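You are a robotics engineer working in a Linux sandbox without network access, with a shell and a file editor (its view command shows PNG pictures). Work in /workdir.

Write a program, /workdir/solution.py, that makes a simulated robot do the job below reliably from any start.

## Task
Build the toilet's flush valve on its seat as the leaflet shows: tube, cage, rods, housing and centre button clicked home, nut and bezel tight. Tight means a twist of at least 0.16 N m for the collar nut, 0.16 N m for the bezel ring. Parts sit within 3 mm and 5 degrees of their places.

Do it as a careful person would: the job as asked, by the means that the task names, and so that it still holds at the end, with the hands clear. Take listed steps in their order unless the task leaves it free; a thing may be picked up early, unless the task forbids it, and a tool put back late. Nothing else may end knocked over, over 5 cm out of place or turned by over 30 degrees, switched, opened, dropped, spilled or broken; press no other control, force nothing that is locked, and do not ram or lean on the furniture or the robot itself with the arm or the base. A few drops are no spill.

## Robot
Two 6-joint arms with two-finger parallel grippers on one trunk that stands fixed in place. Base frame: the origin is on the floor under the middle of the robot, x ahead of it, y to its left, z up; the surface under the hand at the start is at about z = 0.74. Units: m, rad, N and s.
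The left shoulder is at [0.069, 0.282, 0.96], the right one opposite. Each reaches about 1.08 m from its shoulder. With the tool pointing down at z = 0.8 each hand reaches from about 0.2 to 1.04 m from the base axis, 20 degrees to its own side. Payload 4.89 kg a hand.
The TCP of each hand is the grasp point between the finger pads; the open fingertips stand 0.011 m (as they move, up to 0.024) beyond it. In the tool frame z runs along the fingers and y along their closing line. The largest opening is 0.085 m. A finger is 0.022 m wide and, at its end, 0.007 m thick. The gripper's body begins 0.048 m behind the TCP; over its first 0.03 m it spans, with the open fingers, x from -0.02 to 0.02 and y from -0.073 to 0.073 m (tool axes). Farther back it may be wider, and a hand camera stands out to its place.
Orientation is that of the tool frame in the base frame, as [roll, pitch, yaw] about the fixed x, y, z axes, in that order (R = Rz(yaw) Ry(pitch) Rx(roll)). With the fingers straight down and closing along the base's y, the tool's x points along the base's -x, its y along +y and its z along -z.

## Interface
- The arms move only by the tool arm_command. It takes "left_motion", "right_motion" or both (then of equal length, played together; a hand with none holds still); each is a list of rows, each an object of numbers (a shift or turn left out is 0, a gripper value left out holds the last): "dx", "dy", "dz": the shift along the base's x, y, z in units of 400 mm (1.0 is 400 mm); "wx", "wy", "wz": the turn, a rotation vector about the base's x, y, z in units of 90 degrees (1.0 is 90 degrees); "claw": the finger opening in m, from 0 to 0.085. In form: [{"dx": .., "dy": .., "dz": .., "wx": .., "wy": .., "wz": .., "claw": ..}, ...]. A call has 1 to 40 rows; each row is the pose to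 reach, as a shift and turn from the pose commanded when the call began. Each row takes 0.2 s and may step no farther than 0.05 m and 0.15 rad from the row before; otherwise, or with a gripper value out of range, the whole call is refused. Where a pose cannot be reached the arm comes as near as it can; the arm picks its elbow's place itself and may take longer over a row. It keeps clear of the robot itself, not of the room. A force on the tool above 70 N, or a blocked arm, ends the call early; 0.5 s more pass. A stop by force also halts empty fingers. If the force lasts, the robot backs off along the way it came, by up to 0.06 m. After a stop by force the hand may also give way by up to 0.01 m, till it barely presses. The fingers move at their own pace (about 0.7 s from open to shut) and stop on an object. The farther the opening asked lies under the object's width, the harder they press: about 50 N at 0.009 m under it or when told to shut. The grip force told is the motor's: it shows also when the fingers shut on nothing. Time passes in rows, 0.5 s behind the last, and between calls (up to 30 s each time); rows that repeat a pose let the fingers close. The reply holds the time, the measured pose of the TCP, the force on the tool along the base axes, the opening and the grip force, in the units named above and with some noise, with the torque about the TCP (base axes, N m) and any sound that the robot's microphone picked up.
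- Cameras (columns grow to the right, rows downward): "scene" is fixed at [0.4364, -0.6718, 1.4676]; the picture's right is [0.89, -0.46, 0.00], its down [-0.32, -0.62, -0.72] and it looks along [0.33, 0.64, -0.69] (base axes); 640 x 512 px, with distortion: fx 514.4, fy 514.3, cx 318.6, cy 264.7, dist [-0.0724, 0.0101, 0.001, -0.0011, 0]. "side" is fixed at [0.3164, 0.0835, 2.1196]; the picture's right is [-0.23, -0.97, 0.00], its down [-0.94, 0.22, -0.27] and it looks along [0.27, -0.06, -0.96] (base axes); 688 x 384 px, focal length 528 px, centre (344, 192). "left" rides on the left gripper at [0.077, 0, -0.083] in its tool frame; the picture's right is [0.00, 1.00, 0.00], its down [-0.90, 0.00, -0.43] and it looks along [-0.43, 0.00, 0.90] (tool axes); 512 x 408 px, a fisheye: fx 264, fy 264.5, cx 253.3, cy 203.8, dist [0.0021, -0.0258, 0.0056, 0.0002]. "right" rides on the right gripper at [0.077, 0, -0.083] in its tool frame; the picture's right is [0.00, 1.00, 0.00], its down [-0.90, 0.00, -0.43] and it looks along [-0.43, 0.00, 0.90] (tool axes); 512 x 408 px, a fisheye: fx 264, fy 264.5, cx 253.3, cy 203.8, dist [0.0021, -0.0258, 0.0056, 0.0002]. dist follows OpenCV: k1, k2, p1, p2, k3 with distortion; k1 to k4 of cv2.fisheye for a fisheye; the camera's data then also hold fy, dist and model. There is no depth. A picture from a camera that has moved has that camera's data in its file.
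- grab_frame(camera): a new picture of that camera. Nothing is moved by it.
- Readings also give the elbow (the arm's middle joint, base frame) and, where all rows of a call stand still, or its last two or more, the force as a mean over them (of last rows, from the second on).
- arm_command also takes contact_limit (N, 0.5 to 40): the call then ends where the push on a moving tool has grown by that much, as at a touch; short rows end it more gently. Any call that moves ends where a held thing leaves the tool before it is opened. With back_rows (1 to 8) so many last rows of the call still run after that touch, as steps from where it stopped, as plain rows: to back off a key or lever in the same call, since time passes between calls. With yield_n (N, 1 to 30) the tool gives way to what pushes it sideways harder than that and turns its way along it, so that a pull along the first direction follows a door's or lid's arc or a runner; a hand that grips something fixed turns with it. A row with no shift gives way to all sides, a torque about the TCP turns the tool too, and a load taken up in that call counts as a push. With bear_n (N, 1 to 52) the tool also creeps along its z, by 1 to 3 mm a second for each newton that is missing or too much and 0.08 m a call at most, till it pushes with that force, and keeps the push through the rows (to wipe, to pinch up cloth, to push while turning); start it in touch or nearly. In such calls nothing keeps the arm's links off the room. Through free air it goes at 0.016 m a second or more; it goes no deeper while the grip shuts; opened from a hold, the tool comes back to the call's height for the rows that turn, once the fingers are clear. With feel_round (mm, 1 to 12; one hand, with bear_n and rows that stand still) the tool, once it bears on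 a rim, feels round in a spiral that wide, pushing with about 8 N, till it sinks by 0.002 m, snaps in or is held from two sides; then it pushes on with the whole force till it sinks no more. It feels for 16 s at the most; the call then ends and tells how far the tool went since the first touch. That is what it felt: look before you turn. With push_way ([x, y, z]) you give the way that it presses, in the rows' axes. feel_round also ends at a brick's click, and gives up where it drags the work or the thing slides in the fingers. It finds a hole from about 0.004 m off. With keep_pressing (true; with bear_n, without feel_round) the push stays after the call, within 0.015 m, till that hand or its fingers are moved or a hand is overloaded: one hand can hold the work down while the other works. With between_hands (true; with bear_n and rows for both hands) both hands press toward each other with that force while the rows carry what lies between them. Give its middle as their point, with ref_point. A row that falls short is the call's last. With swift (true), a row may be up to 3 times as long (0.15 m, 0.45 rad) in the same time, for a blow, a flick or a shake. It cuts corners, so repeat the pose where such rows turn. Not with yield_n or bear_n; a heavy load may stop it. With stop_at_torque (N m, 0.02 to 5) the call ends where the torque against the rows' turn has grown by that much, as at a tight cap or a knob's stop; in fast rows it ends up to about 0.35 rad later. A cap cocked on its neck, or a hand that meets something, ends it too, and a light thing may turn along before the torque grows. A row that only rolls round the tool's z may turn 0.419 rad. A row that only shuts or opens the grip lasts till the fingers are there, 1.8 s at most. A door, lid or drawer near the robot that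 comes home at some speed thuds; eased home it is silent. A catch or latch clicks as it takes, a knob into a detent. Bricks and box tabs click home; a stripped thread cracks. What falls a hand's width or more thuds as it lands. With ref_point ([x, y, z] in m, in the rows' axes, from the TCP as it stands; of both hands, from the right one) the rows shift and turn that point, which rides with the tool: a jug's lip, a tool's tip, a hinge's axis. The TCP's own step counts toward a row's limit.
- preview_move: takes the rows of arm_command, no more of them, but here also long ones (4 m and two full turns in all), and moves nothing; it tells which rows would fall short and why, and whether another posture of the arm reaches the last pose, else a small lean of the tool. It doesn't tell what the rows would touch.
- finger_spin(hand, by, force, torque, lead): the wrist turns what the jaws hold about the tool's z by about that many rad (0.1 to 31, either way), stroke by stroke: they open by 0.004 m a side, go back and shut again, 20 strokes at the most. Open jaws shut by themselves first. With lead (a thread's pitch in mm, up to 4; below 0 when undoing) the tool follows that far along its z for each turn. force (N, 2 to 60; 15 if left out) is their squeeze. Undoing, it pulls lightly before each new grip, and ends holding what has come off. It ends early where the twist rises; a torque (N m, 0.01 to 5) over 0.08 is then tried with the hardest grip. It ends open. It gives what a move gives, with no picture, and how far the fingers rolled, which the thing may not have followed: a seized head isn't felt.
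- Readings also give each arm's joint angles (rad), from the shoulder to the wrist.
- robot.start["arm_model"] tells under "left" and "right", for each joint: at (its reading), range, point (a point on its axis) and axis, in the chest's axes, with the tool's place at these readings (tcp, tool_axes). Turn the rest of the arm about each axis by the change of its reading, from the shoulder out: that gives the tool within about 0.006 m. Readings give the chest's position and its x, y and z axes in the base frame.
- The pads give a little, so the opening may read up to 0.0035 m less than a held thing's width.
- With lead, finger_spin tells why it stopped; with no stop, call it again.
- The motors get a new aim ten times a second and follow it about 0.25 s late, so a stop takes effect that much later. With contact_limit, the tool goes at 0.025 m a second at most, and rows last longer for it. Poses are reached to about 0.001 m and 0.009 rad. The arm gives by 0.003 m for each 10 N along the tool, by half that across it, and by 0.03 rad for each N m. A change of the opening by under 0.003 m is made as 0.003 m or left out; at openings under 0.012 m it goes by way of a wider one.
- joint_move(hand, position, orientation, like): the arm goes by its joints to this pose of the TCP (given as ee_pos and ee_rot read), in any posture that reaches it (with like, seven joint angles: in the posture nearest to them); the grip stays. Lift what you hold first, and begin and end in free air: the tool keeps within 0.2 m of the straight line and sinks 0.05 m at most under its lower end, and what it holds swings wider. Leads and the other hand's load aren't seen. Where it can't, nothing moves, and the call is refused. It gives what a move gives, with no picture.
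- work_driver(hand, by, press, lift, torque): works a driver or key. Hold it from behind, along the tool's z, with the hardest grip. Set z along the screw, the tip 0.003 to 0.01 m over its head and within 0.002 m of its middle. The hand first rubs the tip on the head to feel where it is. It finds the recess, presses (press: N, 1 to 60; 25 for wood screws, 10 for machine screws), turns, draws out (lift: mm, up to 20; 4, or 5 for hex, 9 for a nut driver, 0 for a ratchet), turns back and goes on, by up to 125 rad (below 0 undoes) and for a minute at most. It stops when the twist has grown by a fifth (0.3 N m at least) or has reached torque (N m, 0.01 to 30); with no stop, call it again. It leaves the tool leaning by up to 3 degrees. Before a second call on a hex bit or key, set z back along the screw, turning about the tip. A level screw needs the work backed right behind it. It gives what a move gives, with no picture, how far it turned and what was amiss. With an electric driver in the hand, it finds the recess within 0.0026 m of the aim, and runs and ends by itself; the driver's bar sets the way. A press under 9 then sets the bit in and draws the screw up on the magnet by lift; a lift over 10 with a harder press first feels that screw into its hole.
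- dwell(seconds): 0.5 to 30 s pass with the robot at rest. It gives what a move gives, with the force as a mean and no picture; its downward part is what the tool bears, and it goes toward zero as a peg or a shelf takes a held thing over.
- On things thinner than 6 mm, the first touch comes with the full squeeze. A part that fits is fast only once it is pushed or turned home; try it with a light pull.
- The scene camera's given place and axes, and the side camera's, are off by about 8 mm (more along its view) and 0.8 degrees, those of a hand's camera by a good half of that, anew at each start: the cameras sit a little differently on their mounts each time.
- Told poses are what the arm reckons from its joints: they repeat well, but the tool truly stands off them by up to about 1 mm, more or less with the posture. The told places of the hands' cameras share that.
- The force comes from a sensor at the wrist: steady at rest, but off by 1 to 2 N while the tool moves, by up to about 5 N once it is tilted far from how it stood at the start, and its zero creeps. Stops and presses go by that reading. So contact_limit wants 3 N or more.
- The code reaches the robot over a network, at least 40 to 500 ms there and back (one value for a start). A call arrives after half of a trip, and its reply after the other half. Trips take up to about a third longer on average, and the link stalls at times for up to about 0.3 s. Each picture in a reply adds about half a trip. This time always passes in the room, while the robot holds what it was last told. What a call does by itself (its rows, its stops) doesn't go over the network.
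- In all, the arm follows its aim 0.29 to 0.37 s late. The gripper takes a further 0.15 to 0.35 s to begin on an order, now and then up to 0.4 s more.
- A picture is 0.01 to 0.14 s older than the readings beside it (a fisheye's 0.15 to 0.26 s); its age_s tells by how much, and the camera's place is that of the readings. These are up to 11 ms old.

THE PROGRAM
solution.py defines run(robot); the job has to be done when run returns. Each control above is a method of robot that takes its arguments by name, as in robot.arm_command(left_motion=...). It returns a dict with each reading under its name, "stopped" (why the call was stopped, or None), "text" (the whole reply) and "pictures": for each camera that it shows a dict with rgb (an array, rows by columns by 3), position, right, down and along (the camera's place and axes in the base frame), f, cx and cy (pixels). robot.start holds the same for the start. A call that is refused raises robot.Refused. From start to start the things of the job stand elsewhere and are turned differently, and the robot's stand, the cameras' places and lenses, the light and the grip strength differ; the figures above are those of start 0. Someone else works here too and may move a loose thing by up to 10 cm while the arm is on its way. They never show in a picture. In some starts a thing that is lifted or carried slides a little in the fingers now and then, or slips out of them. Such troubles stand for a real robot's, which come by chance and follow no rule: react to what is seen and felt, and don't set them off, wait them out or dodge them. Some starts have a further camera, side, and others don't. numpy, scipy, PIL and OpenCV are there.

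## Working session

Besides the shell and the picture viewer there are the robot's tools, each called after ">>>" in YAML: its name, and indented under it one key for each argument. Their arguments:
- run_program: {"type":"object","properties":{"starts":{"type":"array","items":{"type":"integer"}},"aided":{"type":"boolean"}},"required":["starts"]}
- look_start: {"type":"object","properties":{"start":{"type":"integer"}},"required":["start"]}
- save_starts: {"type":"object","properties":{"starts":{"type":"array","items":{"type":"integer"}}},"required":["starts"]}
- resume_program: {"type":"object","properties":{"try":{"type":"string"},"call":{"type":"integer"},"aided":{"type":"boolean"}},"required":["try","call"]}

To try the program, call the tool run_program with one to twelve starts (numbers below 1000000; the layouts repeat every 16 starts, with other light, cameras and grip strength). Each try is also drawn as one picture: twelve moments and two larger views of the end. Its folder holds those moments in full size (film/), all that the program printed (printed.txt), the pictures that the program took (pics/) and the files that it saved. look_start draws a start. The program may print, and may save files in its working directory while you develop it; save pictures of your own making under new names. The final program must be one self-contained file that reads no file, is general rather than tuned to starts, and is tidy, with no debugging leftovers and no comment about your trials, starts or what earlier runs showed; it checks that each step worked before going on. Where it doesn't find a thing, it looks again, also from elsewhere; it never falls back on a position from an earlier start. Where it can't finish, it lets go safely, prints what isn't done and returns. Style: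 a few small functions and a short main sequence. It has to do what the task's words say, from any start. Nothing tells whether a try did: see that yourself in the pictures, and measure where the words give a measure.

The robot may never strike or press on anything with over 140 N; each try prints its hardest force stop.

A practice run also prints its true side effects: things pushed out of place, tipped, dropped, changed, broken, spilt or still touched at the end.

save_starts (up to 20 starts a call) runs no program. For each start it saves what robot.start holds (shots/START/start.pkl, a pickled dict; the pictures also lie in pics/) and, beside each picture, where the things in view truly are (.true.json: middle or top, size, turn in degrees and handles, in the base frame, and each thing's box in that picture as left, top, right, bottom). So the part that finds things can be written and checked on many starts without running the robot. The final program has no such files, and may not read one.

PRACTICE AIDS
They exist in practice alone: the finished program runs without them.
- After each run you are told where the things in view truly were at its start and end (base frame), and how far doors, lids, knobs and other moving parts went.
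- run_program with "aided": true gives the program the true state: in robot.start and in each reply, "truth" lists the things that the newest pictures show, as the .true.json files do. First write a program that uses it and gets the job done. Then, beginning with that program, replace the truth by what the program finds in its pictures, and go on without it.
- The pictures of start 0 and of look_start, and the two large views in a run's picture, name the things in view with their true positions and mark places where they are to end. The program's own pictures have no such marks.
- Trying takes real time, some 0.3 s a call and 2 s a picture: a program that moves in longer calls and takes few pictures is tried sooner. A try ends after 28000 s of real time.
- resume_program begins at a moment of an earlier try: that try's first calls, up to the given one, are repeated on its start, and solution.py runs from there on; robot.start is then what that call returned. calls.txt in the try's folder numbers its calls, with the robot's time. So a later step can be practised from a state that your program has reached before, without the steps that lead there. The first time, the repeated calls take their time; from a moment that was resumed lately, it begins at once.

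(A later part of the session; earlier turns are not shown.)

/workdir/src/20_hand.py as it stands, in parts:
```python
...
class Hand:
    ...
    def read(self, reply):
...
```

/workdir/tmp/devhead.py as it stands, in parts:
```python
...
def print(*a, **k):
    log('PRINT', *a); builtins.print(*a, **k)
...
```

>>> run_program:
  starts: [16,17,18,19,20,21,22,23,26,29,30,31]

```text
start 16: the program ran to its end; ended at 1331 s after 474 calls; force stops 1, the hardest at 82 N; side effects: none; picture: runs/027_start16/film.png
truly, at the start (base frame, m): seal disc middle [0.607, 0.266, 0.752], turned -152.0 degrees; ring float middle [0.705, 0.381, 0.755], turned -63.0 degrees; stop collar middle [0.716, 0.216, 0.748], turned -1.0 degrees; small float middle [0.727, 0.297, 0.756], turned -145.0 degrees; slider weight middle [0.921, -0.013, 0.751], turned -13.0 degrees; top bridge middle [0.654, -0.363, 0.745], turned -90.0 degrees; ring button middle [0.699, -0.199, 0.754], turned -159.0 degrees; overflow tube middle [0.854, 0.23, 0.83], turned -118.0 degrees; valve cage middle [0.592, -0.041, 0.786], turned -168.0 degrees; guide rod middle [0.832, 0.188, 0.787], turned -118.0 degrees; guide rod middle [0.812, 0.151, 0.787], turned -118.0 degrees; collar nut middle [0.556, -0.288, 0.746], turned 149.0 degrees; button housing middle [0.906, -0.25, 0.756], turned 161.0 degrees; centre button middle [0.928, -0.168, 0.75], turned 60.0 degrees; bezel ring middle [0.849, -0.133, 0.747], turned 38.0 degrees
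truly, at the end (base frame, m): seal disc middle [0.72, -0.05, 0.796], turned -172.0 degrees; ring float middle [0.719, -0.05, 0.823], turned -47.0 degrees; stop collar middle [0.721, -0.013, 0.875], turned -76.0 degrees; small float middle [0.72, -0.013, 0.899], turned 140.0 degrees; slider weight middle [0.72, -0.086, 0.878], turned -1.0 degrees; top bridge middle [0.719, -0.05, 0.931], turned 90.0 degrees; ring button middle [0.72, -0.05, 0.98], turned -161.0 degrees; overflow tube middle [0.72, -0.05, 0.878], turned -141.0 degrees; valve cage middle [0.72, -0.05, 0.829], turned -90.0 degrees; guide rod middle [0.72, -0.087, 0.899], turned -30.0 degrees; guide rod middle [0.72, -0.013, 0.899], turned 150.0 degrees; collar nut middle [0.72, -0.05, 0.942], turned -148.0 degrees; button housing middle [0.72, -0.05, 0.966], turned 176.0 degrees; centre button middle [0.72, -0.05, 0.985], turned -157.0 degrees; bezel ring middle [0.849, -0.133, 0.747], turned 38.0 degrees; parts holder middle [0.835, 0.193, 0.751], turned -118.0 degrees
solution.py:1298: RuntimeWarning: invalid value encountered in arccos
  say(part.name, plan.hand.side, "lean", np.arccos(-plan.grip[2, 2]), "slide", plan.slide, "to", plan.part.mate or plan.goal[:3, 2:].T)
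the centre button is not where it was; trying again
the left hand could not get where it had to; trying again
the bezel ring was not gripped; trying again
the bezel ring was not gripped; trying again
Stopped: the right hand could not get where it had to. Not done: bezel ring.

start 17: the program ran to its end; ended at 1303 s after 389 calls; force stops 0; side effects: none; picture: runs/027_start17/film.png
truly, at the start (base frame, m): seal disc middle [0.469, 0.324, 0.752], turned 92.0 degrees; ring float middle [0.659, 0.191, 0.755], turned -168.0 degrees; stop collar middle [0.85, 0.345, 0.748], turned 127.0 degrees; small float middle [0.673, 0.292, 0.756], turned 114.0 degrees; slider weight middle [0.488, 0.445, 0.751], turned -157.0 degrees; top bridge middle [0.502, -0.018, 0.745], turned 137.0 degrees; ring button middle [0.422, -0.248, 0.754], turned 174.0 degrees; overflow tube middle [0.582, 0.476, 0.83], turned -74.0 degrees; valve cage middle [0.569, 0.296, 0.786], turned -89.0 degrees; guide rod middle [0.595, 0.43, 0.787], turned -74.0 degrees; guide rod middle [0.607, 0.39, 0.787], turned -74.0 degrees; collar nut middle [0.45, 0.206, 0.746], turned -108.0 degrees; button housing middle [0.663, 0.093, 0.756], turned 82.0 degrees; centre button middle [0.4, -0.041, 0.75], turned -23.0 degrees; bezel ring middle [0.571, -0.124, 0.747], turned -161.0 degrees; parts holder middle [0.593, 0.436, 0.751], turned -74.0 degrees
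truly, at the end (base frame, m): seal disc middle [0.57, 0.101, 0.796], turned 89.0 degrees; ring float middle [0.57, 0.1, 0.823], turned 144.0 degrees; stop collar middle [0.57, 0.137, 0.875], turned 52.0 degrees; small float middle [0.571, 0.137, 0.899], turned 39.0 degrees; slider weight middle [0.57, 0.064, 0.878], turned -97.0 degrees; top bridge middle [0.57, 0.1, 0.931], turned 90.0 degrees; ring button middle [0.571, 0.1, 0.98], turned -158.0 degrees; overflow tube middle [0.57, 0.101, 0.878], turned -96.0 degrees; valve cage middle [0.57, 0.1, 0.829], turned -91.0 degrees; guide rod middle [0.57, 0.063, 0.899], turned -15.0 degrees; guide rod middle [0.57, 0.137, 0.899], turned 165.0 degrees; collar nut middle [0.57, 0.101, 0.942], turned -120.0 degrees; button housing middle [0.57, 0.101, 0.966], turned -55.0 degrees; centre button middle [0.57, 0.101, 0.985], turned -47.0 degrees; bezel ring middle [0.57, 0.101, 0.978], turned -140.0 degrees; parts holder middle [0.593, 0.436, 0.751], turned -74.0 degrees
The valve is built.

start 18: the program ran to its end; ended at 1123 s after 364 calls; force stops 0; side effects: none; picture: runs/027_start18/film.png
truly, at the start (base frame, m): seal disc middle [0.527, 0.156, 0.752], turned -96.0 degrees; ring float middle [0.504, 0.047, 0.755], turned 36.0 degrees; stop collar middle [0.531, 0.281, 0.748], turned 165.0 degrees; small float middle [0.748, 0.289, 0.756], turned -94.0 degrees; slider weight middle [0.461, 0.293, 0.751], turned 76.0 degrees; top bridge middle [0.481, -0.163, 0.745], turned 65.0 degrees; ring button middle [0.586, -0.221, 0.754], turned 97.0 degrees; overflow tube middle [0.629, 0.316, 0.83], turned -96.0 degrees; valve cage middle [0.529, 0.406, 0.786], turned 5.0 degrees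; guide rod middle [0.624, 0.268, 0.787], turned -96.0 degrees; guide rod middle [0.62, 0.226, 0.787], turned -96.0 degrees; collar nut middle [0.692, -0.191, 0.746], turned 117.0 degrees; button housing middle [0.746, -0.341, 0.756], turned -17.0 degrees; centre button middle [0.723, -0.024, 0.75], turned -51.0 degrees; bezel ring middle [0.736, 0.091, 0.747], turned -86.0 degrees; parts holder middle [0.624, 0.274, 0.751], turned -96.0 degrees
truly, at the end (base frame, m): seal disc middle [0.62, 0.0, 0.796], turned -99.0 degrees; ring float middle [0.62, 0.0, 0.823], turned -162.0 degrees; stop collar middle [0.62, 0.037, 0.875], turned 91.0 degrees; small float middle [0.62, 0.037, 0.899], turned -168.0 degrees; slider weight middle [0.621, -0.037, 0.878], turned 105.0 degrees; top bridge middle [0.62, 0.0, 0.931], turned 89.0 degrees; ring button middle [0.62, 0.0, 0.98], turned 128.0 degrees; overflow tube middle [0.62, 0.0, 0.878], turned -125.0 degrees; valve cage middle [0.62, 0.0, 0.829], turned -90.0 degrees; guide rod middle [0.62, -0.037, 0.899], turned -18.0 degrees; guide rod middle [0.62, 0.037, 0.899], turned 150.0 degrees; collar nut middle [0.62, 0.0, 0.942], turned 166.0 degrees; button housing middle [0.62, 0.0, 0.966], turned 14.0 degrees; centre button middle [0.62, 0.0, 0.985], turned -60.0 degrees; bezel ring middle [0.62, 0.0, 0.978], turned -93.0 degrees; parts holder middle [0.624, 0.274, 0.751], turned -96.0 degrees
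solution.py:1298: RuntimeWarning: invalid value encountered in arccos
  say(part.name, plan.hand.side, "lean", np.arccos(-plan.grip[2, 2]), "slide", plan.slide, "to", plan.part.mate or plan.goal[:3, 2:].T)
The valve is built.

start 19: the program ran to its end; ended at 1278 s after 420 calls; force stops 0; side effects: none; picture: runs/027_start19/film.png
truly, at the start (base frame, m): seal disc middle [0.549, -0.04, 0.752], turned -158.0 degrees; ring float middle [0.718, 0.287, 0.755], turned -103.0 degrees; stop collar middle [0.551, 0.28, 0.748], turned -79.0 degrees; small float middle [0.504, 0.352, 0.756], turned -31.0 degrees; slider weight middle [0.799, 0.266, 0.751], turned -178.0 degrees; top bridge middle [0.735, -0.287, 0.745], turned -42.0 degrees; ring button middle [0.537, -0.191, 0.754], turned -44.0 degrees; overflow tube middle [0.786, 0.446, 0.83], turned -86.0 degrees; valve cage middle [0.54, 0.133, 0.786], turned 91.0 degrees; guide rod middle [0.789, 0.398, 0.787], turned -86.0 degrees; guide rod middle [0.792, 0.356, 0.787], turned -86.0 degrees; collar nut middle [0.771, 0.001, 0.746], turned -144.0 degrees; button housing middle [0.824, 0.167, 0.756], turned -165.0 degrees; centre button middle [0.796, -0.067, 0.75], turned -161.0 degrees; bezel ring middle [0.643, -0.166, 0.747], turned -14.0 degrees; parts holder middle [0.789, 0.404, 0.751], turned -86.0 degrees
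truly, at the end (base frame, m): seal disc middle [0.67, 0.1, 0.796], turned -151.0 degrees; ring float middle [0.67, 0.1, 0.823], turned -172.0 degrees; stop collar middle [0.671, 0.136, 0.875], turned -154.0 degrees; small float middle [0.671, 0.136, 0.899], turned -122.0 degrees; slider weight middle [0.67, 0.063, 0.878], turned -104.0 degrees; top bridge middle [0.67, 0.1, 0.931], turned 90.0 degrees; ring button middle [0.67, 0.1, 0.98], turned -32.0 degrees; overflow tube middle [0.67, 0.1, 0.878], turned -118.0 degrees; valve cage middle [0.67, 0.1, 0.829], turned 89.0 degrees; guide rod middle [0.669, 0.063, 0.899], turned 0.0 degrees; guide rod middle [0.671, 0.137, 0.899], turned 149.0 degrees; collar nut middle [0.67, 0.1, 0.942], turned -101.0 degrees; button housing middle [0.67, 0.1, 0.966], turned -167.0 degrees; centre button middle [0.67, 0.1, 0.985], turned -62.0 degrees; bezel ring middle [0.67, 0.1, 0.978], turned 8.0 degrees
solution.py:1298: RuntimeWarning: invalid value encountered in arccos
  say(part.name, plan.hand.side, "lean", np.arccos(-plan.grip[2, 2]), "slide", plan.slide, "to", plan.part.mate or plan.goal[:3, 2:].T)
the valve cage is not where it was; trying again
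The valve is built.

start 20: the program ran to its end; ended at 1186 s after 375 calls; force stops 0; side effects: none; picture: runs/027_start20/film.png
truly, at the start (base frame, m): seal disc middle [0.787, 0.125, 0.752], turned 27.0 degrees; ring float middle [0.475, 0.111, 0.755], turned 146.0 degrees; stop collar middle [0.808, 0.391, 0.748], turned 38.0 degrees; small float middle [0.807, 0.271, 0.756], turned 175.0 degrees; slider weight middle [0.505, 0.372, 0.751], turned -139.0 degrees; top bridge middle [0.798, -0.066, 0.745], turned -175.0 degrees; ring button middle [0.483, -0.125, 0.754], turned -109.0 degrees; overflow tube middle [0.618, 0.386, 0.83], turned -61.0 degrees; valve cage middle [0.492, 0.238, 0.786], turned -2.0 degrees; guide rod middle [0.642, 0.344, 0.787], turned -61.0 degrees; guide rod middle [0.662, 0.308, 0.787], turned -61.0 degrees; collar nut middle [0.724, -0.311, 0.746], turned -117.0 degrees; button housing middle [0.556, -0.173, 0.756], turned 96.0 degrees; centre button middle [0.506, -0.041, 0.75], turned 79.0 degrees; bezel ring middle [0.723, -0.171, 0.747], turned 113.0 degrees; parts holder middle [0.639, 0.35, 0.751], turned -61.0 degrees
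truly, at the end (base frame, m): seal disc middle [0.62, 0.05, 0.796], turned 32.0 degrees; ring float middle [0.62, 0.05, 0.823], turned -92.0 degrees; stop collar middle [0.621, 0.087, 0.875], turned -51.0 degrees; small float middle [0.62, 0.087, 0.899], turned 100.0 degrees; slider weight middle [0.62, 0.013, 0.878], turned -79.0 degrees; top bridge middle [0.62, 0.05, 0.931], turned -90.0 degrees; ring button middle [0.62, 0.05, 0.98], turned -98.0 degrees; overflow tube middle [0.62, 0.05, 0.878], turned -89.0 degrees; valve cage middle [0.62, 0.05, 0.829], turned -90.0 degrees; guide rod middle [0.62, 0.013, 0.899], turned 15.0 degrees; guide rod middle [0.62, 0.087, 0.899], turned -105.0 degrees; collar nut middle [0.62, 0.05, 0.942], turned -62.0 degrees; button housing middle [0.62, 0.05, 0.966], turned 106.0 degrees; centre button middle [0.62, 0.05, 0.985], turned 72.0 degrees; bezel ring middle [0.62, 0.05, 0.978], turned 131.0 degrees; parts holder middle [0.639, 0.35, 0.751], turned -61.0 degrees
The valve is built.

start 21: the program ran to its end; ended at 1306 s after 383 calls; force stops 0; side effects: none; picture: runs/027_start21/film.png
truly, at the start (base frame, m): seal disc middle [0.46, 0.277, 0.752], turned -14.0 degrees; ring float middle [0.843, 0.241, 0.755], turned -4.0 degrees; stop collar middle [0.693, 0.356, 0.748], turned -153.0 degrees; small float middle [0.453, 0.115, 0.756], turned -83.0 degrees; slider weight middle [0.601, 0.344, 0.751], turned 103.0 degrees; top bridge middle [0.584, -0.265, 0.745], turned 133.0 degrees; ring button middle [0.489, -0.373, 0.754], turned 18.0 degrees; overflow tube middle [0.625, 0.26, 0.83], turned -89.0 degrees; valve cage middle [0.768, -0.041, 0.786], turned 118.0 degrees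; guide rod middle [0.627, 0.212, 0.787], turned -89.0 degrees; guide rod middle [0.628, 0.17, 0.787], turned -89.0 degrees; collar nut middle [0.525, 0.097, 0.746], turned -23.0 degrees; button housing middle [0.644, -0.386, 0.756], turned 173.0 degrees; centre button middle [0.685, -0.172, 0.75], turned -141.0 degrees; bezel ring middle [0.491, -0.075, 0.747], turned 92.0 degrees; parts holder middle [0.626, 0.218, 0.751], turned -89.0 degrees
truly, at the end (base frame, m): seal disc middle [0.619, -0.05, 0.796], turned -34.0 degrees; ring float middle [0.619, -0.05, 0.823], turned -23.0 degrees; stop collar middle [0.62, -0.013, 0.875], turned 133.0 degrees; small float middle [0.62, -0.013, 0.899], turned -142.0 degrees; slider weight middle [0.621, -0.086, 0.878], turned 178.0 degrees; top bridge middle [0.62, -0.05, 0.931], turned -90.0 degrees; ring button middle [0.619, -0.05, 0.98], turned 46.0 degrees; overflow tube middle [0.619, -0.05, 0.878], turned -111.0 degrees; valve cage middle [0.62, -0.05, 0.829], turned 91.0 degrees; guide rod middle [0.621, -0.087, 0.899], turned -58.0 degrees; guide rod middle [0.619, -0.013, 0.899], turned -105.0 degrees; collar nut middle [0.619, -0.05, 0.942], turned -33.0 degrees; button housing middle [0.619, -0.05, 0.966], turned -159.0 degrees; centre button middle [0.619, -0.05, 0.985], turned -62.0 degrees; bezel ring middle [0.619, -0.05, 0.978], turned 83.0 degrees
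The valve is built.

start 22: the program ran to its end; ended at 1706 s after 457 calls; force stops 0; side effects: none; picture: runs/027_start22/film.png
truly, at the start (base frame, m): seal disc middle [0.91, 0.394, 0.752], turned -76.0 degrees; ring float middle [0.623, 0.269, 0.755], turned 120.0 degrees; stop collar middle [0.535, 0.415, 0.748], turned -53.0 degrees; small float middle [0.817, 0.193, 0.756], turned -114.0 degrees; slider weight middle [0.566, 0.536, 0.751], turned -124.0 degrees; top bridge middle [0.555, -0.097, 0.745], turned 81.0 degrees; ring button middle [0.543, 0.064, 0.754], turned 125.0 degrees; overflow tube middle [0.765, 0.384, 0.83], turned -70.0 degrees; valve cage middle [0.816, 0.084, 0.786], turned -13.0 degrees; guide rod middle [0.782, 0.339, 0.787], turned -70.0 degrees; guide rod middle [0.796, 0.3, 0.787], turned -70.0 degrees; collar nut middle [0.587, -0.216, 0.746], turned 27.0 degrees; button housing middle [0.758, -0.028, 0.756], turned -87.0 degrees; centre button middle [0.816, -0.167, 0.75], turned -146.0 degrees; bezel ring middle [0.523, 0.155, 0.747], turned -73.0 degrees; parts holder middle [0.779, 0.345, 0.751], turned -70.0 degrees
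truly, at the end (base frame, m): seal disc middle [0.669, 0.1, 0.796], turned -86.0 degrees; ring float middle [0.669, 0.1, 0.823], turned 125.0 degrees; stop collar middle [0.671, 0.137, 0.875], turned -142.0 degrees; small float middle [0.671, 0.137, 0.899], turned 170.0 degrees; slider weight middle [0.669, 0.063, 0.878], turned -79.0 degrees; top bridge middle [0.67, 0.1, 0.931], turned 88.0 degrees; ring button middle [0.67, 0.101, 0.98], turned 122.0 degrees; overflow tube middle [0.669, 0.1, 0.878], turned -84.0 degrees; valve cage middle [0.67, 0.1, 0.829], turned -92.0 degrees; guide rod middle [0.669, 0.063, 0.899], turned 0.0 degrees; guide rod middle [0.671, 0.137, 0.899], turned -106.0 degrees; collar nut middle [0.669, 0.1, 0.942], turned 71.0 degrees; button housing middle [0.669, 0.1, 0.966], turned -62.0 degrees; centre button middle [0.669, 0.1, 0.985], turned -70.0 degrees; bezel ring middle [0.669, 0.1, 0.978], turned -69.0 degrees
the centre button does not go down; trying again
The valve is built.

start 23: the program ran to its end; ended at 874 s after 266 calls; force stops 0; side effects: dual cage on the floor; picture: runs/027_start23/film.png
truly, at the start (base frame, m): seal disc middle [0.563, 0.062, 0.752], turned 159.0 degrees; ring float middle [0.649, 0.523, 0.755], turned 36.0 degrees; stop collar middle [0.808, 0.458, 0.748], turned -113.0 degrees; small float middle [0.694, 0.401, 0.756], turned 5.0 degrees; slider weight middle [0.643, 0.385, 0.751], turned 56.0 degrees; top bridge middle [0.774, -0.128, 0.745], turned -69.0 degrees; ring button middle [0.746, -0.329, 0.754], turned -110.0 degrees; overflow tube middle [0.786, 0.323, 0.83], turned -115.0 degrees; valve cage middle [0.603, 0.206, 0.786], turned 170.0 degrees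; guide rod middle [0.766, 0.28, 0.787], turned -115.0 degrees; guide rod middle [0.748, 0.242, 0.787], turned -115.0 degrees; collar nut middle [0.877, 0.201, 0.746], turned -175.0 degrees; button housing middle [0.637, -0.242, 0.756], turned 177.0 degrees; centre button middle [0.887, 0.017, 0.75], turned -44.0 degrees; bezel ring middle [0.654, -0.127, 0.747], turned 174.0 degrees; parts holder middle [0.768, 0.285, 0.751], turned -115.0 degrees
truly, at the end (base frame, m): seal disc middle [0.72, 0.049, 0.796], turned 173.0 degrees; ring float middle [0.719, 0.049, 0.823], turned 61.0 degrees; stop collar middle [0.808, 0.458, 0.748], turned -113.0 degrees; small float middle [0.694, 0.401, 0.756], turned 5.0 degrees; slider weight middle [0.643, 0.385, 0.751], turned 56.0 degrees; top bridge middle [0.774, -0.128, 0.745], turned -69.0 degrees; ring button middle [0.746, -0.329, 0.754], turned -110.0 degrees; overflow tube middle [0.72, 0.049, 0.878], turned -135.0 degrees; valve cage middle [0.059, 0.387, 0.041], turned 142.0 degrees; guide rod middle [0.766, 0.28, 0.787], turned -115.0 degrees; guide rod middle [0.748, 0.242, 0.787], turned -115.0 degrees; collar nut middle [0.877, 0.201, 0.746], turned -175.0 degrees; button housing middle [0.637, -0.242, 0.756], turned 177.0 degrees; centre button middle [0.887, 0.017, 0.75], turned -44.0 degrees; bezel ring middle [0.654, -0.127, 0.747], turned 174.0 degrees
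the valve cage slipped out of the fingers; trying again
the valve cage was not found where it can be gripped; trying again
the valve cage was not found where it can be gripped; trying again
the valve cage was not found where it can be gripped; trying again
the valve cage was not found where it can be gripped; trying again
the valve cage is not where it was; trying again
the valve cage is not where it was; trying again
Stopped: the valve cage is not where it was. Not done: valve cage, first rod, second rod, slider weight, stop collar, small float, top bridge, collar nut, button housing, ring button, centre button, bezel ring.

start 26: the program ran to its end; ended at 1473 s after 426 calls; force stops 0; side effects: none; picture: runs/027_start26/film.png
truly, at the start (base frame, m): seal disc middle [0.752, -0.117, 0.752], turned -47.0 degrees; ring float middle [0.506, 0.053, 0.755], turned 107.0 degrees; stop collar middle [0.583, 0.142, 0.748], turned 69.0 degrees; small float middle [0.816, 0.081, 0.756], turned -111.0 degrees; slider weight middle [0.525, 0.205, 0.751], turned -83.0 degrees; top bridge middle [0.505, -0.159, 0.745], turned -117.0 degrees; ring button middle [0.64, -0.246, 0.754], turned 33.0 degrees; overflow tube middle [0.696, 0.27, 0.83], turned -85.0 degrees; valve cage middle [0.695, 0.075, 0.786], turned 109.0 degrees; guide rod middle [0.7, 0.222, 0.787], turned -85.0 degrees; guide rod middle [0.704, 0.18, 0.787], turned -85.0 degrees; collar nut middle [0.597, -0.409, 0.746], turned 7.0 degrees; button housing middle [0.643, -0.333, 0.756], turned -32.0 degrees; centre button middle [0.486, -0.299, 0.75], turned -39.0 degrees; bezel ring middle [0.599, -0.543, 0.747], turned 97.0 degrees; parts holder middle [0.7, 0.228, 0.751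], turned -85.0 degrees
truly, at the end (base frame, m): seal disc middle [0.62, -0.1, 0.796], turned -39.0 degrees; ring float middle [0.62, -0.101, 0.823], turned 131.0 degrees; stop collar middle [0.62, -0.063, 0.875], turned 11.0 degrees; small float middle [0.619, -0.063, 0.899], turned -170.0 degrees; slider weight middle [0.621, -0.137, 0.878], turned -53.0 degrees; top bridge middle [0.62, -0.1, 0.931], turned -89.0 degrees; ring button middle [0.619, -0.101, 0.98], turned 48.0 degrees; overflow tube middle [0.62, -0.1, 0.878], turned -114.0 degrees; valve cage middle [0.62, -0.1, 0.829], turned 91.0 degrees; guide rod middle [0.621, -0.137, 0.899], turned -29.0 degrees; guide rod middle [0.619, -0.063, 0.899], turned -107.0 degrees; collar nut middle [0.62, -0.1, 0.942], turned 83.0 degrees; button housing middle [0.62, -0.1, 0.966], turned -18.0 degrees; centre button middle [0.62, -0.1, 0.985], turned -47.0 degrees; bezel ring middle [0.62, -0.1, 0.978], turned 148.0 degrees
with the second rod on, a click is not home; trying again
The valve is built.

start 29: the program ran to its end; ended at 1189 s after 378 calls; force stops 0; side effects: none; picture: runs/027_start29/film.png
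truly, at the start (base frame, m): seal disc middle [0.844, 0.236, 0.752], turned -83.0 degrees; ring float middle [0.653, 0.114, 0.755], turned -169.0 degrees; stop collar middle [0.551, 0.335, 0.748], turned -99.0 degrees; small float middle [0.822, 0.358, 0.756], turned 14.0 degrees; slider weight middle [0.828, 0.041, 0.751], turned -105.0 degrees; top bridge middle [0.53, -0.435, 0.745], turned -123.0 degrees; ring button middle [0.799, -0.298, 0.754], turned 61.0 degrees; overflow tube middle [0.614, 0.319, 0.83], turned -65.0 degrees; valve cage middle [0.527, -0.053, 0.786], turned 30.0 degrees; guide rod middle [0.635, 0.276, 0.787], turned -65.0 degrees; guide rod middle [0.653, 0.238, 0.787], turned -65.0 degrees; collar nut middle [0.775, -0.053, 0.746], turned -100.0 degrees; button housing middle [0.609, -0.303, 0.756], turned -5.0 degrees; centre button middle [0.641, -0.485, 0.75], turned 147.0 degrees; bezel ring middle [0.686, -0.21, 0.747], turned 167.0 degrees; parts holder middle [0.632, 0.281, 0.751], turned -65.0 degrees
truly, at the end (base frame, m): seal disc middle [0.67, -0.05, 0.796], turned -115.0 degrees; ring float middle [0.669, -0.05, 0.823], turned -150.0 degrees; stop collar middle [0.67, -0.013, 0.875], turned -173.0 degrees; small float middle [0.67, -0.013, 0.899], turned -61.0 degrees; slider weight middle [0.671, -0.087, 0.878], turned -15.0 degrees; top bridge middle [0.67, -0.05, 0.931], turned -89.0 degrees; ring button middle [0.67, -0.05, 0.98], turned 75.0 degrees; overflow tube middle [0.67, -0.05, 0.878], turned -104.0 degrees; valve cage middle [0.67, -0.05, 0.829], turned 91.0 degrees; guide rod middle [0.671, -0.087, 0.899], turned 15.0 degrees; guide rod middle [0.669, -0.013, 0.899], turned -105.0 degrees; collar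 nut middle [0.67, -0.05, 0.942], turned -75.0 degrees; button housing middle [0.67, -0.05, 0.966], turned 7.0 degrees; centre button middle [0.67, -0.05, 0.985], turned -62.0 degrees; bezel ring middle [0.67, -0.05, 0.978], turned -171.0 degrees; parts holder middle [0.632, 0.281, 0.751], turned -65.0 degrees
The valve is built.

start 30: the program ran to its end; ended at 1687 s after 466 calls; force stops 0; side effects: none; picture: runs/027_start30/film.png
truly, at the start (base frame, m): seal disc middle [0.575, 0.012, 0.752], turned -89.0 degrees; ring float middle [0.613, 0.17, 0.755], turned 58.0 degrees; stop collar middle [0.646, 0.002, 0.748], turned 145.0 degrees; small float middle [0.626, 0.322, 0.756], turned 14.0 degrees; slider weight middle [0.657, 0.257, 0.751], turned -59.0 degrees; top bridge middle [0.8, -0.146, 0.745], turned -1.0 degrees; ring button middle [0.743, -0.265, 0.754], turned -81.0 degrees; overflow tube middle [0.74, 0.289, 0.83], turned -70.0 degrees; valve cage middle [0.893, 0.28, 0.786], turned -115.0 degrees; guide rod middle [0.757, 0.244, 0.787], turned -70.0 degrees; guide rod middle [0.772, 0.205, 0.787], turned -70.0 degrees; collar nut middle [0.574, -0.231, 0.746], turned -40.0 degrees; button housing middle [0.658, -0.136, 0.756], turned 180.0 degrees; centre button middle [0.642, -0.322, 0.75], turned -118.0 degrees; bezel ring middle [0.838, 0.026, 0.747], turned -46.0 degrees; parts holder middle [0.755, 0.25, 0.751], turned -70.0 degrees
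truly, at the end (base frame, m): seal disc middle [0.72, 0.0, 0.796], turned -77.0 degrees; ring float middle [0.719, 0.0, 0.823], turned 79.0 degrees; stop collar middle [0.721, 0.037, 0.875], turned 70.0 degrees; small float middle [0.721, 0.037, 0.899], turned -62.0 degrees; slider weight middle [0.719, -0.037, 0.878], turned 14.0 degrees; top bridge middle [0.72, -0.001, 0.931], turned 87.0 degrees; ring button middle [0.72, 0.0, 0.98], turned -54.0 degrees; overflow tube middle [0.72, 0.0, 0.878], turned -97.0 degrees; valve cage middle [0.72, 0.0, 0.829], turned -92.0 degrees; guide rod middle [0.719, -0.037, 0.899], turned 22.0 degrees; guide rod middle [0.721, 0.037, 0.899], turned -100.0 degrees; collar nut middle [0.72, 0.0, 0.942], turned 16.0 degrees; button housing middle [0.72, 0.0, 0.966], turned 177.0 degrees; centre button middle [0.72, 0.0, 0.985], turned -49.0 degrees; bezel ring middle [0.72, 0.0, 0.978], turned -52.0 degrees
the ring button is not where it was; trying again
the centre button does not go down; trying again
The valve is built.

start 31: the program ran to its end; ended at 1638 s after 490 calls; force stops 0; side effects: none; picture: runs/027_start31/film.png
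truly, at the start (base frame, m): seal disc middle [0.444, 0.18, 0.752], turned -158.0 degrees; ring float middle [0.529, 0.339, 0.755], turned -20.0 degrees; stop collar middle [0.498, 0.028, 0.748], turned -39.0 degrees; small float middle [0.544, 0.237, 0.756], turned -165.0 degrees; slider weight middle [0.528, 0.132, 0.751], turned 84.0 degrees; top bridge middle [0.741, -0.073, 0.745], turned -114.0 degrees; ring button middle [0.482, -0.3, 0.754], turned 167.0 degrees; overflow tube middle [0.702, 0.315, 0.83], turned -109.0 degrees; valve cage middle [0.724, 0.101, 0.786], turned 177.0 degrees; guide rod middle [0.686, 0.27, 0.787], turned -109.0 degrees; guide rod middle [0.672, 0.23, 0.787], turned -109.0 degrees; collar nut middle [0.415, -0.181, 0.746], turned 146.0 degrees; button housing middle [0.623, -0.164, 0.756], turned -112.0 degrees; centre button middle [0.438, -0.009, 0.75], turned 51.0 degrees; bezel ring middle [0.505, -0.205, 0.747], turned 13.0 degrees; parts holder middle [0.688, 0.275, 0.751], turned -109.0 degrees
truly, at the end (base frame, m): seal disc middle [0.57, 0.0, 0.796], turned -160.0 degrees; ring float middle [0.57, 0.0, 0.823], turned 8.0 degrees; stop collar middle [0.57, 0.037, 0.875], turned -115.0 degrees; small float middle [0.571, 0.037, 0.899], turned 118.0 degrees; slider weight middle [0.569, -0.036, 0.878], turned 171.0 degrees; top bridge middle [0.57, 0.0, 0.931], turned -92.0 degrees; ring button middle [0.57, 0.0, 0.98], turned -155.0 degrees; overflow tube middle [0.57, 0.0, 0.878], turned -122.0 degrees; valve cage middle [0.57, 0.0, 0.829], turned 89.0 degrees; guide rod middle [0.569, -0.037, 0.899], turned -31.0 degrees; guide rod middle [0.571, 0.037, 0.899], turned 148.0 degrees; collar nut middle [0.57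, 0.0, 0.942], turned -162.0 degrees; button housing middle [0.57, 0.0, 0.966], turned -91.0 degrees; centre button middle [0.57, 0.0, 0.985], turned 33.0 degrees; bezel ring middle [0.57, 0.0, 0.978], turned 36.0 degrees
solution.py:1298: RuntimeWarning: invalid value encountered in arccos
  say(part.name, plan.hand.side, "lean", np.arccos(-plan.grip[2, 2]), "slide", plan.slide, "to", plan.part.mate or plan.goal[:3, 2:].T)
the slider weight was not gripped; trying again
the centre button does not go down; trying again
The valve is built.
```

```bash
cd /workdir; sed -n '/before centre button/,$p' runs/027_start16/log.txt | cut -c1-230
```

```text
[290] CHECKPOINT before centre button
[290] centre button right lean 1.57 slide 0 to [[ -1.     0.     0.  ]
 [625.6  266.41 750.  ]]
[293] #79 spot centre button fit=0.44 moved=[ 0.36 -0.1  -0.  ]
[299] #80 held centre button fit=[0.36 0.43] moved=[-0.95 -0.49 -0.13] tilt=[0. 5. 0.]
[301] set down [ 0.17  0.22 -0.34]
[303] centre button left lean 1.35 slide 0 to ring button
[307] #81 spot centre button fit=0.02 moved=[  9.5  -11.02  -0.  ]
[307] PRINT the centre button is not where it was; trying again
[307] CHECKPOINT trouble
[332] stray centre button [(np.float64(0.55), 0, array([682., 270.])), (np.float64(0.31), 0, array([ 501., -609.])), (np.float64(0.26), 0, array([492., 225.])), (np.float64(0.25), 1, array([706., 270.]))]
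[332] {'seat': [720, -50, 740], 'leaflet': [972, -106, 740], 'holder': [835, 194, 740], 'bezel ring': [849, -132, 740], 'centre button': [720, 270, 750]}
[332] CHECKPOINT looked again
[332] centre button left lean 1.35 slide 0 to ring button
[335] #82 spot centre button fit=0.53 moved=[ 0.32  0.59 -0.  ]
[341] #83 held centre button fit=[0.43 0.37] moved=[-0.34 -0.11  0.14] tilt=[ 0. 15.  0.]
[341] #84 mate ring button fit=0.35 moved=[-1.14 -0.5  -0.  ] tilt=[-0. -0.  0.]
[343] #85 held centre button fit=[0.61 0.37] moved=[-0.19 -0.03  0.12] tilt=[0. 3. 0.]
[343] #86 mate ring button fit=0.38 moved=[-1.23  0.1  -0.  ] tilt=[ 0. -0.  0.]
[345] down [ 0.4   0.33 -0.6 ] [ 3.4 -0.1  6. ]
[346]   >> heard: snap
[346] press 22 [ 0.11 -0.34 -1.7 ] [ 3.3 -0.2  5.8] -1
[349] #87 check centre button fit=0.6 moved=[-0.54 -0.27 -3.12]
[349] CHECKPOINT before bezel ring
[349] bezel ring right lean 0.0 slide 0 to ring button
[350]   >> stopped in row 11 (left hand): the arm was blocked (arm near the robot's body); the commanded pose is now the measured one
[350] PRINT the left hand could not get where it had to; trying again
[350] CHECKPOINT trouble
[351]   >> left hand out of reach, approached as far as the arm can: row 7 (row 7: the arm would meet the robot's body; short by 0.003 m and 0.087 rad)
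[352]   >> left hand out of reach, approached as far as the arm can: row 2 (row 2: the arm would meet the robot's body; short by 0.003 m and 0.087 rad)
[354]   >> left hand out of reach, approached as far as the arm can: row 6 (row 6: the arm would meet the robot's body; short by 0.003 m and 0.07 rad)
[355]   >> left hand out of reach, approached as far as the arm can: row 2 (row 2: the arm would meet the robot's body; short by 0.004 m and 0.087 rad)
[357]   >> left hand out of reach, approached as far as the arm can: row 6 (row 6: the arm would meet the robot's body; short by 0.005 m and 0.07 rad)
[358]   >> left hand out of reach, approached as far as the arm can: row 1 (row 1: the arm would meet the robot's body; short by 0.009 m and 0.052 rad)
[360]   >> left hand out of reach, approached as far as the arm can: row 5 (row 5: the arm would meet the robot's body; short by 0.005 m and 0.035 rad)
[361]   >> left hand out of reach, approached as far as the arm can: row 1 (row 1: the arm would meet the robot's body; short by 0.007 m and 0.052 rad)
[363]   >> left hand out of reach, approached as far as the arm can: row 5 (row 5: the arm would meet the robot's body; short by 0.005 m and 0.035 rad)
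[364]   >> left hand out of reach, approached as far as the arm can: row 1 (row 1: the arm would meet the robot's body; short by 0.005 m and 0.052 rad)
[366]   >> left hand out of reach, approached as far as the arm can: row 5 (row 5: the arm would meet the robot's body; short by 0.005 m and 0.035 rad)
[367]   >> left hand out of reach, approached as far as the arm can: row 1 (row 1: the arm would meet the robot's body; short by 0.005 m and 0.052 rad)
[369]   >> left hand out of reach, approached as far as the arm can: row 4 (row 4: the arm would meet the robot's body; short by 0.003 m and 0.017 rad)
[370]   >> left hand out of reach, approached as far as the arm can: row 1 (row 1: the arm would meet the robot's body; short by 0.009 m and 0.052 rad)
[373]   >> left hand out of reach, approached as far as the arm can: row 5 (row 5: the arm would meet the robot's body; short by 0.007 m and 0.035 rad)
[374]   >> left hand out of reach, approached as far as the arm can: row 1 (row 1: the arm would meet the robot's body; short by 0.009 m and 0.052 rad)
[377]   >> left hand out of reach, approached as far as the arm can: row 5 (row 5: the arm would meet the robot's body; short by 0.006 m and 0.035 rad)
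[378]   >> left hand out of reach, approached as far as the arm can: row 1 (row 1: the arm would meet the robot's body; short by 0.009 m and 0.052 rad)
[381]   >> left hand out of reach, approached as far as the arm can: row 4 (row 4: the arm would meet the robot's body; short by 0.003 m and 0.017 rad)
[382]   >> left hand out of reach, approached as far as the arm can: row 1 (row 1: the arm would meet the robot's body; short by 0.009 m and 0.052 rad)
[385]   >> left hand out of reach, approached as far as the arm can: row 4 (row 4: the arm would meet the robot's body; short by 0.003 m and 0.017 rad)
[386]   >> left hand out of reach, approached as far as the arm can: row 1 (row 1: the arm would meet the robot's body; short by 0.009 m and 0.052 rad)
[389]   >> left hand out of reach, approached as far as the arm can: row 4 (row 4: the arm would meet the robot's body; short by 0.003 m and 0.017 rad)
[390]   >> left hand out of reach, approached as far as the arm can: row 1 (row 1: the arm would meet the robot's body; short by 0.009 m and 0.052 rad)
[392] stray bezel ring [(np.float64(0.46), 1, array([ 849., -133.])), (np.float64(0.25), -1, array([ 852., -132.])), (np.float64(0.23), 1, array([ 848., -143.])), (np.float64(0.21), -1, array([ 851., -142.]))]
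[392] {'seat': [720, -50, 740], 'leaflet': [972, -106, 740], 'holder': [476, -548, 740], 'bezel ring': [849, -133, 740]}
[392] CHECKPOINT looked again
[392] bezel ring right lean 0.0 slide 0 to ring button
[393]   >> left hand out of reach, approached as far as the arm can: row 4 (row 4: the arm would meet the robot's body; short by 0.003 m and 0.017 rad)
[394]   >> left hand out of reach, approached as far as the arm can: row 1 (row 1: the arm would meet the robot's body; short by 0.009 m and 0.052 rad)
[396] #88 spot bezel ring fit=0.45 moved=[0.01 1.08 0.  ]
[397]   >> right hand out of reach, approached as far as the arm can: row 8 (row 8: the arm would meet the other arm; short by 0.005 m and 0.0 rad)
[399] PRINT the bezel ring was not gripped; trying again
[399] CHECKPOINT trouble
[401]   >> left hand out of reach, approached as far as the arm can: row 6 (row 6: the arm would meet the robot's body; short by 0.003 m and 0.07 rad)
[402]   >> left hand out of reach, approached as far as the arm can: row 2 (row 2: the arm would meet the robot's body; short by 0.003 m and 0.087 rad)
[404]   >> left hand out of reach, approached as far as the arm can: row 6 (row 6: the arm would meet the robot's body; short by 0.002 m and 0.07 rad)
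[405]   >> left hand out of reach, approached as far as the arm can: row 2 (row 2: the arm would meet the robot's body; short by 0.003 m and 0.087 rad)
[407]   >> left hand out of reach, approached as far as the arm can: row 6 (row 6: the arm would meet the robot's body; short by 0.004 m and 0.07 rad)
[408]   >> left hand out of reach, approached as far as the arm can: row 1 (row 1: the arm would meet the robot's body; short by 0.006 m and 0.052 rad)
[410]   >> left hand out of reach, approached as far as the arm can: row 5 (row 5: the arm would meet the robot's body; short by 0.005 m and 0.035 rad)
[411]   >> left hand out of reach, approached as far as the arm can: row 1 (row 1: the arm would meet the robot's body; short by 0.006 m and 0.052 rad)
[413]   >> left hand out of reach, approached as far as the arm can: row 5 (row 5: the arm would meet the robot's body; short by 0.004 m and 0.035 rad)
[414]   >> left hand out of reach, approached as far as the arm can: row 1 (row 1: the arm would meet the robot's body; short by 0.005 m and 0.052 rad)
[416]   >> left hand out of reach, approached as far as the arm can: row 5 (row 5: the arm would meet the robot's body; short by 0.004 m and 0.035 rad)
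[417]   >> left hand out of reach, approached as far as the arm can: row 1 (row 1: the arm would meet the robot's body; short by 0.005 m and 0.052 rad)
[419]   >> left hand out of reach, approached as far as the arm can: row 4 (row 4: the arm would meet the robot's body; short by 0.003 m and 0.017 rad)
[420]   >> left hand out of reach, approached as far as the arm can: row 1 (row 1: the arm would meet the robot's body; short by 0.009 m and 0.052 rad)
[423]   >> left hand out of reach, approached as far as the arm can: row 4 (row 4: the arm would meet the robot's body; short by 0.003 m and 0.017 rad)
[424]   >> left hand out of reach, approached as far as the arm can: row 1 (row 1: the arm would meet the robot's body; short by 0.009 m and 0.052 rad)
[427]   >> left hand out of reach, approached as far as the arm can: row 4 (row 4: the arm would meet the robot's body; short by 0.003 m and 0.017 rad)
[428]   >> left hand out of reach, approached as far as the arm can: row 1 (row 1: the arm would meet the robot's body; short by 0.009 m and 0.052 rad)
[431]   >> left hand out of reach, approached as far as the arm can: row 4 (row 4: the arm would meet the robot's body; short by 0.003 m and 0.017 rad)
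[432]   >> left hand out of reach, approached as far as the arm can: row 1 (row 1: the arm would meet the robot's body; short by 0.009 m and 0.052 rad)
[435]   >> left hand out of reach, approached as far as the arm can: row 4 (row 4: the arm would meet the robot's body; short by 0.003 m and 0.017 rad)
[436]   >> left hand out of reach, approached as far as the arm can: row 1 (row 1: the arm would meet the robot's body; short by 0.009 m and 0.052 rad)
[439]   >> left hand out of reach, approached as far as the arm can: row 4 (row 4: the arm would meet the robot's body; short by 0.003 m and 0.017 rad)
[440]   >> left hand out of reach, approached as far as the arm can: row 1 (row 1: the arm would meet the robot's body; short by 0.009 m and 0.052 rad)
[442] stray bezel ring [(np.float64(0.47), 1, array([ 849., -133.])), (np.float64(0.33), -1, array([ 849., -133.])), (np.float64(0.23), 1, array([ 858., -130.])), (np.float64(0.22), -1, array([ 857., -138.]))]
[442] {'seat': [720, -50, 740], 'leaflet': [972, -106, 740], 'holder': [475, -565, 740], 'bezel ring': [849, -133, 740]}
[442] CHECKPOINT looked again
[442] bezel ring right lean 0.0 slide 0 to ring button
[443]   >> left hand out of reach, approached as far as the arm can: row 4 (row 4: the arm would meet the robot's body; short by 0.003 m and 0.017 rad)
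[444]   >> left hand out of reach, approached as far as the arm can: row 1 (row 1: the arm would meet the robot's body; short by 0.009 m and 0.052 rad)
[446] #89 spot bezel ring fit=0.42 moved=[0.7  1.09 0.  ]
[447]   >> right hand out of reach, approached as far as the arm can: row 8 (row 8: the arm would meet the other arm; short by 0.003 m and 0.0 rad)
[449] PRINT the bezel ring was not gripped; trying again
[449] CHECKPOINT trouble
[451]   >> left hand out of reach, approached as far as the arm can: row 6 (row 6: the arm would meet the robot's body; short by 0.004 m and 0.07 rad)
[452]   >> left hand out of reach, approached as far as the arm can: row 2 (row 2: the arm would meet the robot's body; short by 0.004 m and 0.087 rad)
[454]   >> left hand out of reach, approached as far as the arm can: row 6 (row 6: the arm would meet the robot's body; short by 0.005 m and 0.07 rad)
[455]   >> left hand out of reach, approached as far as the arm can: row 1 (row 1: the arm would meet the robot's body; short by 0.003 m and 0.052 rad)
[457]   >> left hand out of reach, approached as far as the arm can: row 5 (row 5: the arm would meet the robot's body; short by 0.003 m and 0.035 rad)
[458]   >> left hand out of reach, approached as far as the arm can: row 1 (row 1: the arm would meet the robot's body; short by 0.011 m and 0.07 rad)
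[460]   >> left hand out of reach, approached as far as the arm can: row 5 (row 5: the arm would meet the robot's body; short by 0.006 m and 0.035 rad)
[461]   >> left hand out of reach, approached as far as the arm can: row 1 (row 1: the arm would meet the robot's body; short by 0.009 m and 0.052 rad)
[463]   >> left hand out of reach, approached as far as the arm can: row 5 (row 5: the arm would meet the robot's body; short by 0.006 m and 0.035 rad)
[464]   >> left hand out of reach, approached as far as the arm can: row 1 (row 1: the arm would meet the robot's body; short by 0.006 m and 0.052 rad)
[466]   >> left hand out of reach, approached as far as the arm can: row 5 (row 5: the arm would meet the robot's body; short by 0.005 m and 0.035 rad)
[467]   >> left hand out of reach, approached as far as the arm can: row 1 (row 1: the arm would meet the robot's body; short by 0.006 m and 0.052 rad)
[469]   >> left hand out of reach, approached as far as the arm can: row 4 (row 4: the arm would meet the robot's body; short by 0.003 m and 0.017 rad)
[470]   >> left hand out of reach, approached as far as the arm can: row 1 (row 1: the arm would meet the robot's body; short by 0.009 m and 0.052 rad)
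[471]   >> stopped in row 22 (left hand): the force on the tool passed its limit at 82 N (the readings are from after the stop) (hand on the other arm); the comm
[471] PRINT Stopped: the right hand could not get where it had to. Not done: bezel ring.
[472]   >> left hand out of reach, approached as far as the arm can: row 5 (row 5: the arm would meet the robot's body; short by 0.006 m and 0.035 rad)
[473]   >> left hand out of reach, approached as far as the arm can: row 1 (row 1: the arm would meet the robot's body; short by 0.007 m and 0.035 rad)
```

View /workdir/runs/027_start16/film.png

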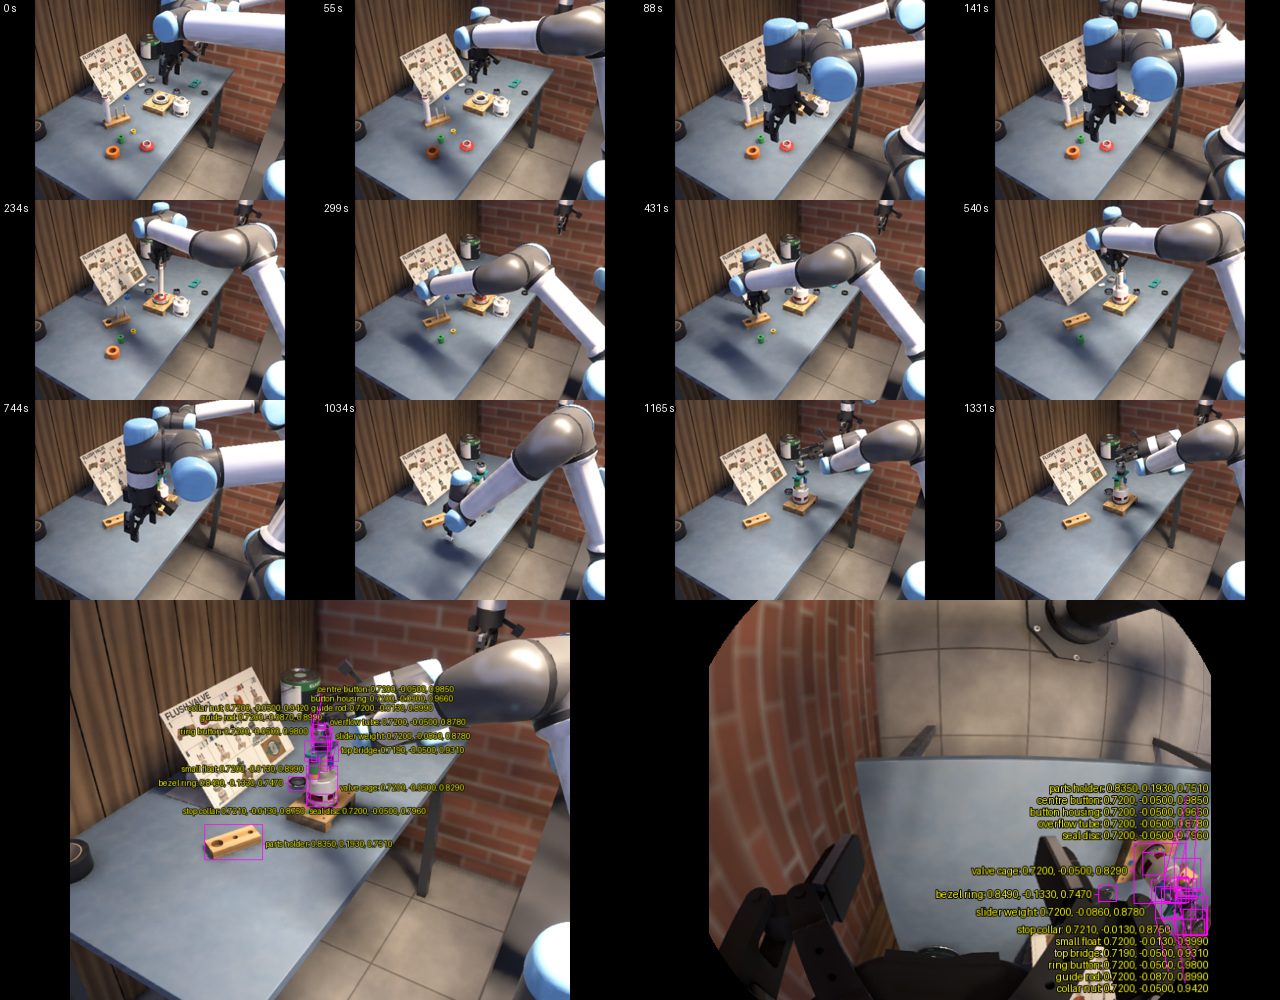

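```bash
cd /workdir; awk '/^=== (34[0-9]|35[012]) /,/^chest/' runs/027_start16/replies.txt | grep -E "===|left_ee|left_joint|left_elbow|stopped|short" | cut -c1-170 | tail -32; echo; grep -c "short\|blocked" runs/027_*/log.txt; python - <<'EOF'
import glob,re,numpy as np
for side in ('left','right'):
    J=np.array([eval(m) for f in glob.glob('/workdir/runs/027_*/replies.txt') if '16' not in f[-15:] for m in re.findall(side+r'_joint angles: (.*)',open(f).read())])
    print(side,J.min(0),J.max(0))
EOF
```

```text
left_ee_pos: [0.7031, -0.0546, 1.0106]
left_ee_rot: [3.133, -1.342, 0.277]
left_joint angles: [0.714, 0.888, 0.0, 1.391, 3.454, 2.515, -2.813]
left_elbow: [0.3051, 0.1992, 1.228]
=== 347 arm_command {}
left_ee_pos: [0.7025, -0.0548, 1.0097]
left_ee_rot: [-3.128, -1.334, 0.246]
left_joint angles: [0.712, 0.88, 0.0, 1.401, 3.445, 2.503, -2.812]
left_elbow: [0.3029, 0.2012, 1.2308]
=== 348 arm_command {}
left_ee_pos: [0.7026, -0.0547, 1.0501]
left_ee_rot: [-3.124, -1.332, 0.242]
left_joint angles: [0.712, 0.819, 0.0, 1.393, 3.375, 2.503, -2.812]
left_elbow: [0.291, 0.212, 1.25]
=== 349 grab_frame {'camera': 'left'}
=== 350 arm_command {}
left_ee_pos: [0.6877, -0.0221, 1.0609]
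left_ee_rot: [-3.131, -1.253, 0.415]
left_joint angles: [0.712, 0.724, 0.0, 1.443, 3.074, 2.611, -2.55]
left_elbow: [0.269, 0.231, 1.2781]
=== 351 arm_command {}
left_ee_pos: [0.6873, -0.0218, 1.0611]
left_ee_rot: [-3.136, -1.246, 0.436]
left_joint angles: [0.712, 0.721, 0.0, 1.438, 3.035, 2.62, -2.519]
left_elbow: [0.2679, 0.2309, 1.279]
left hand out of reach, approached as far as the arm can: row 7 (row 7: the arm would meet the robot's body; short by 0.003 m and 0.087 rad)
=== 352 arm_command {}
left_ee_pos: [0.6873, -0.0218, 1.0611]
left_ee_rot: [-3.136, -1.246, 0.436]
left_joint angles: [0.712, 0.721, 0.0, 1.438, 3.035, 2.62, -2.519]
left_elbow: [0.2679, 0.2309, 1.279]
left hand out of reach, approached as far as the arm can: row 2 (row 2: the arm would meet the robot's body; short by 0.003 m and 0.087 rad)

runs/027_start16/log.txt:71
runs/027_start17/log.txt:0
runs/027_start18/log.txt:0
runs/027_start19/log.txt:3
runs/027_start20/log.txt:0
runs/027_start21/log.txt:0
runs/027_start22/log.txt:0
runs/027_start23/log.txt:0
runs/027_start26/log.txt:1
runs/027_start29/log.txt:0
runs/027_start30/log.txt:0
runs/027_start31/log.txt:0
left [-0.73  -0.278  0.     0.021  0.058  0.442 -2.752] [0.885 1.182 0.    2.592 4.583 2.51  2.806]
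right [-0.553 -0.278  0.     0.346  0.305  0.349 -2.808] [0.958 1.107 0.    2.438 4.224 2.531 2.801]
```

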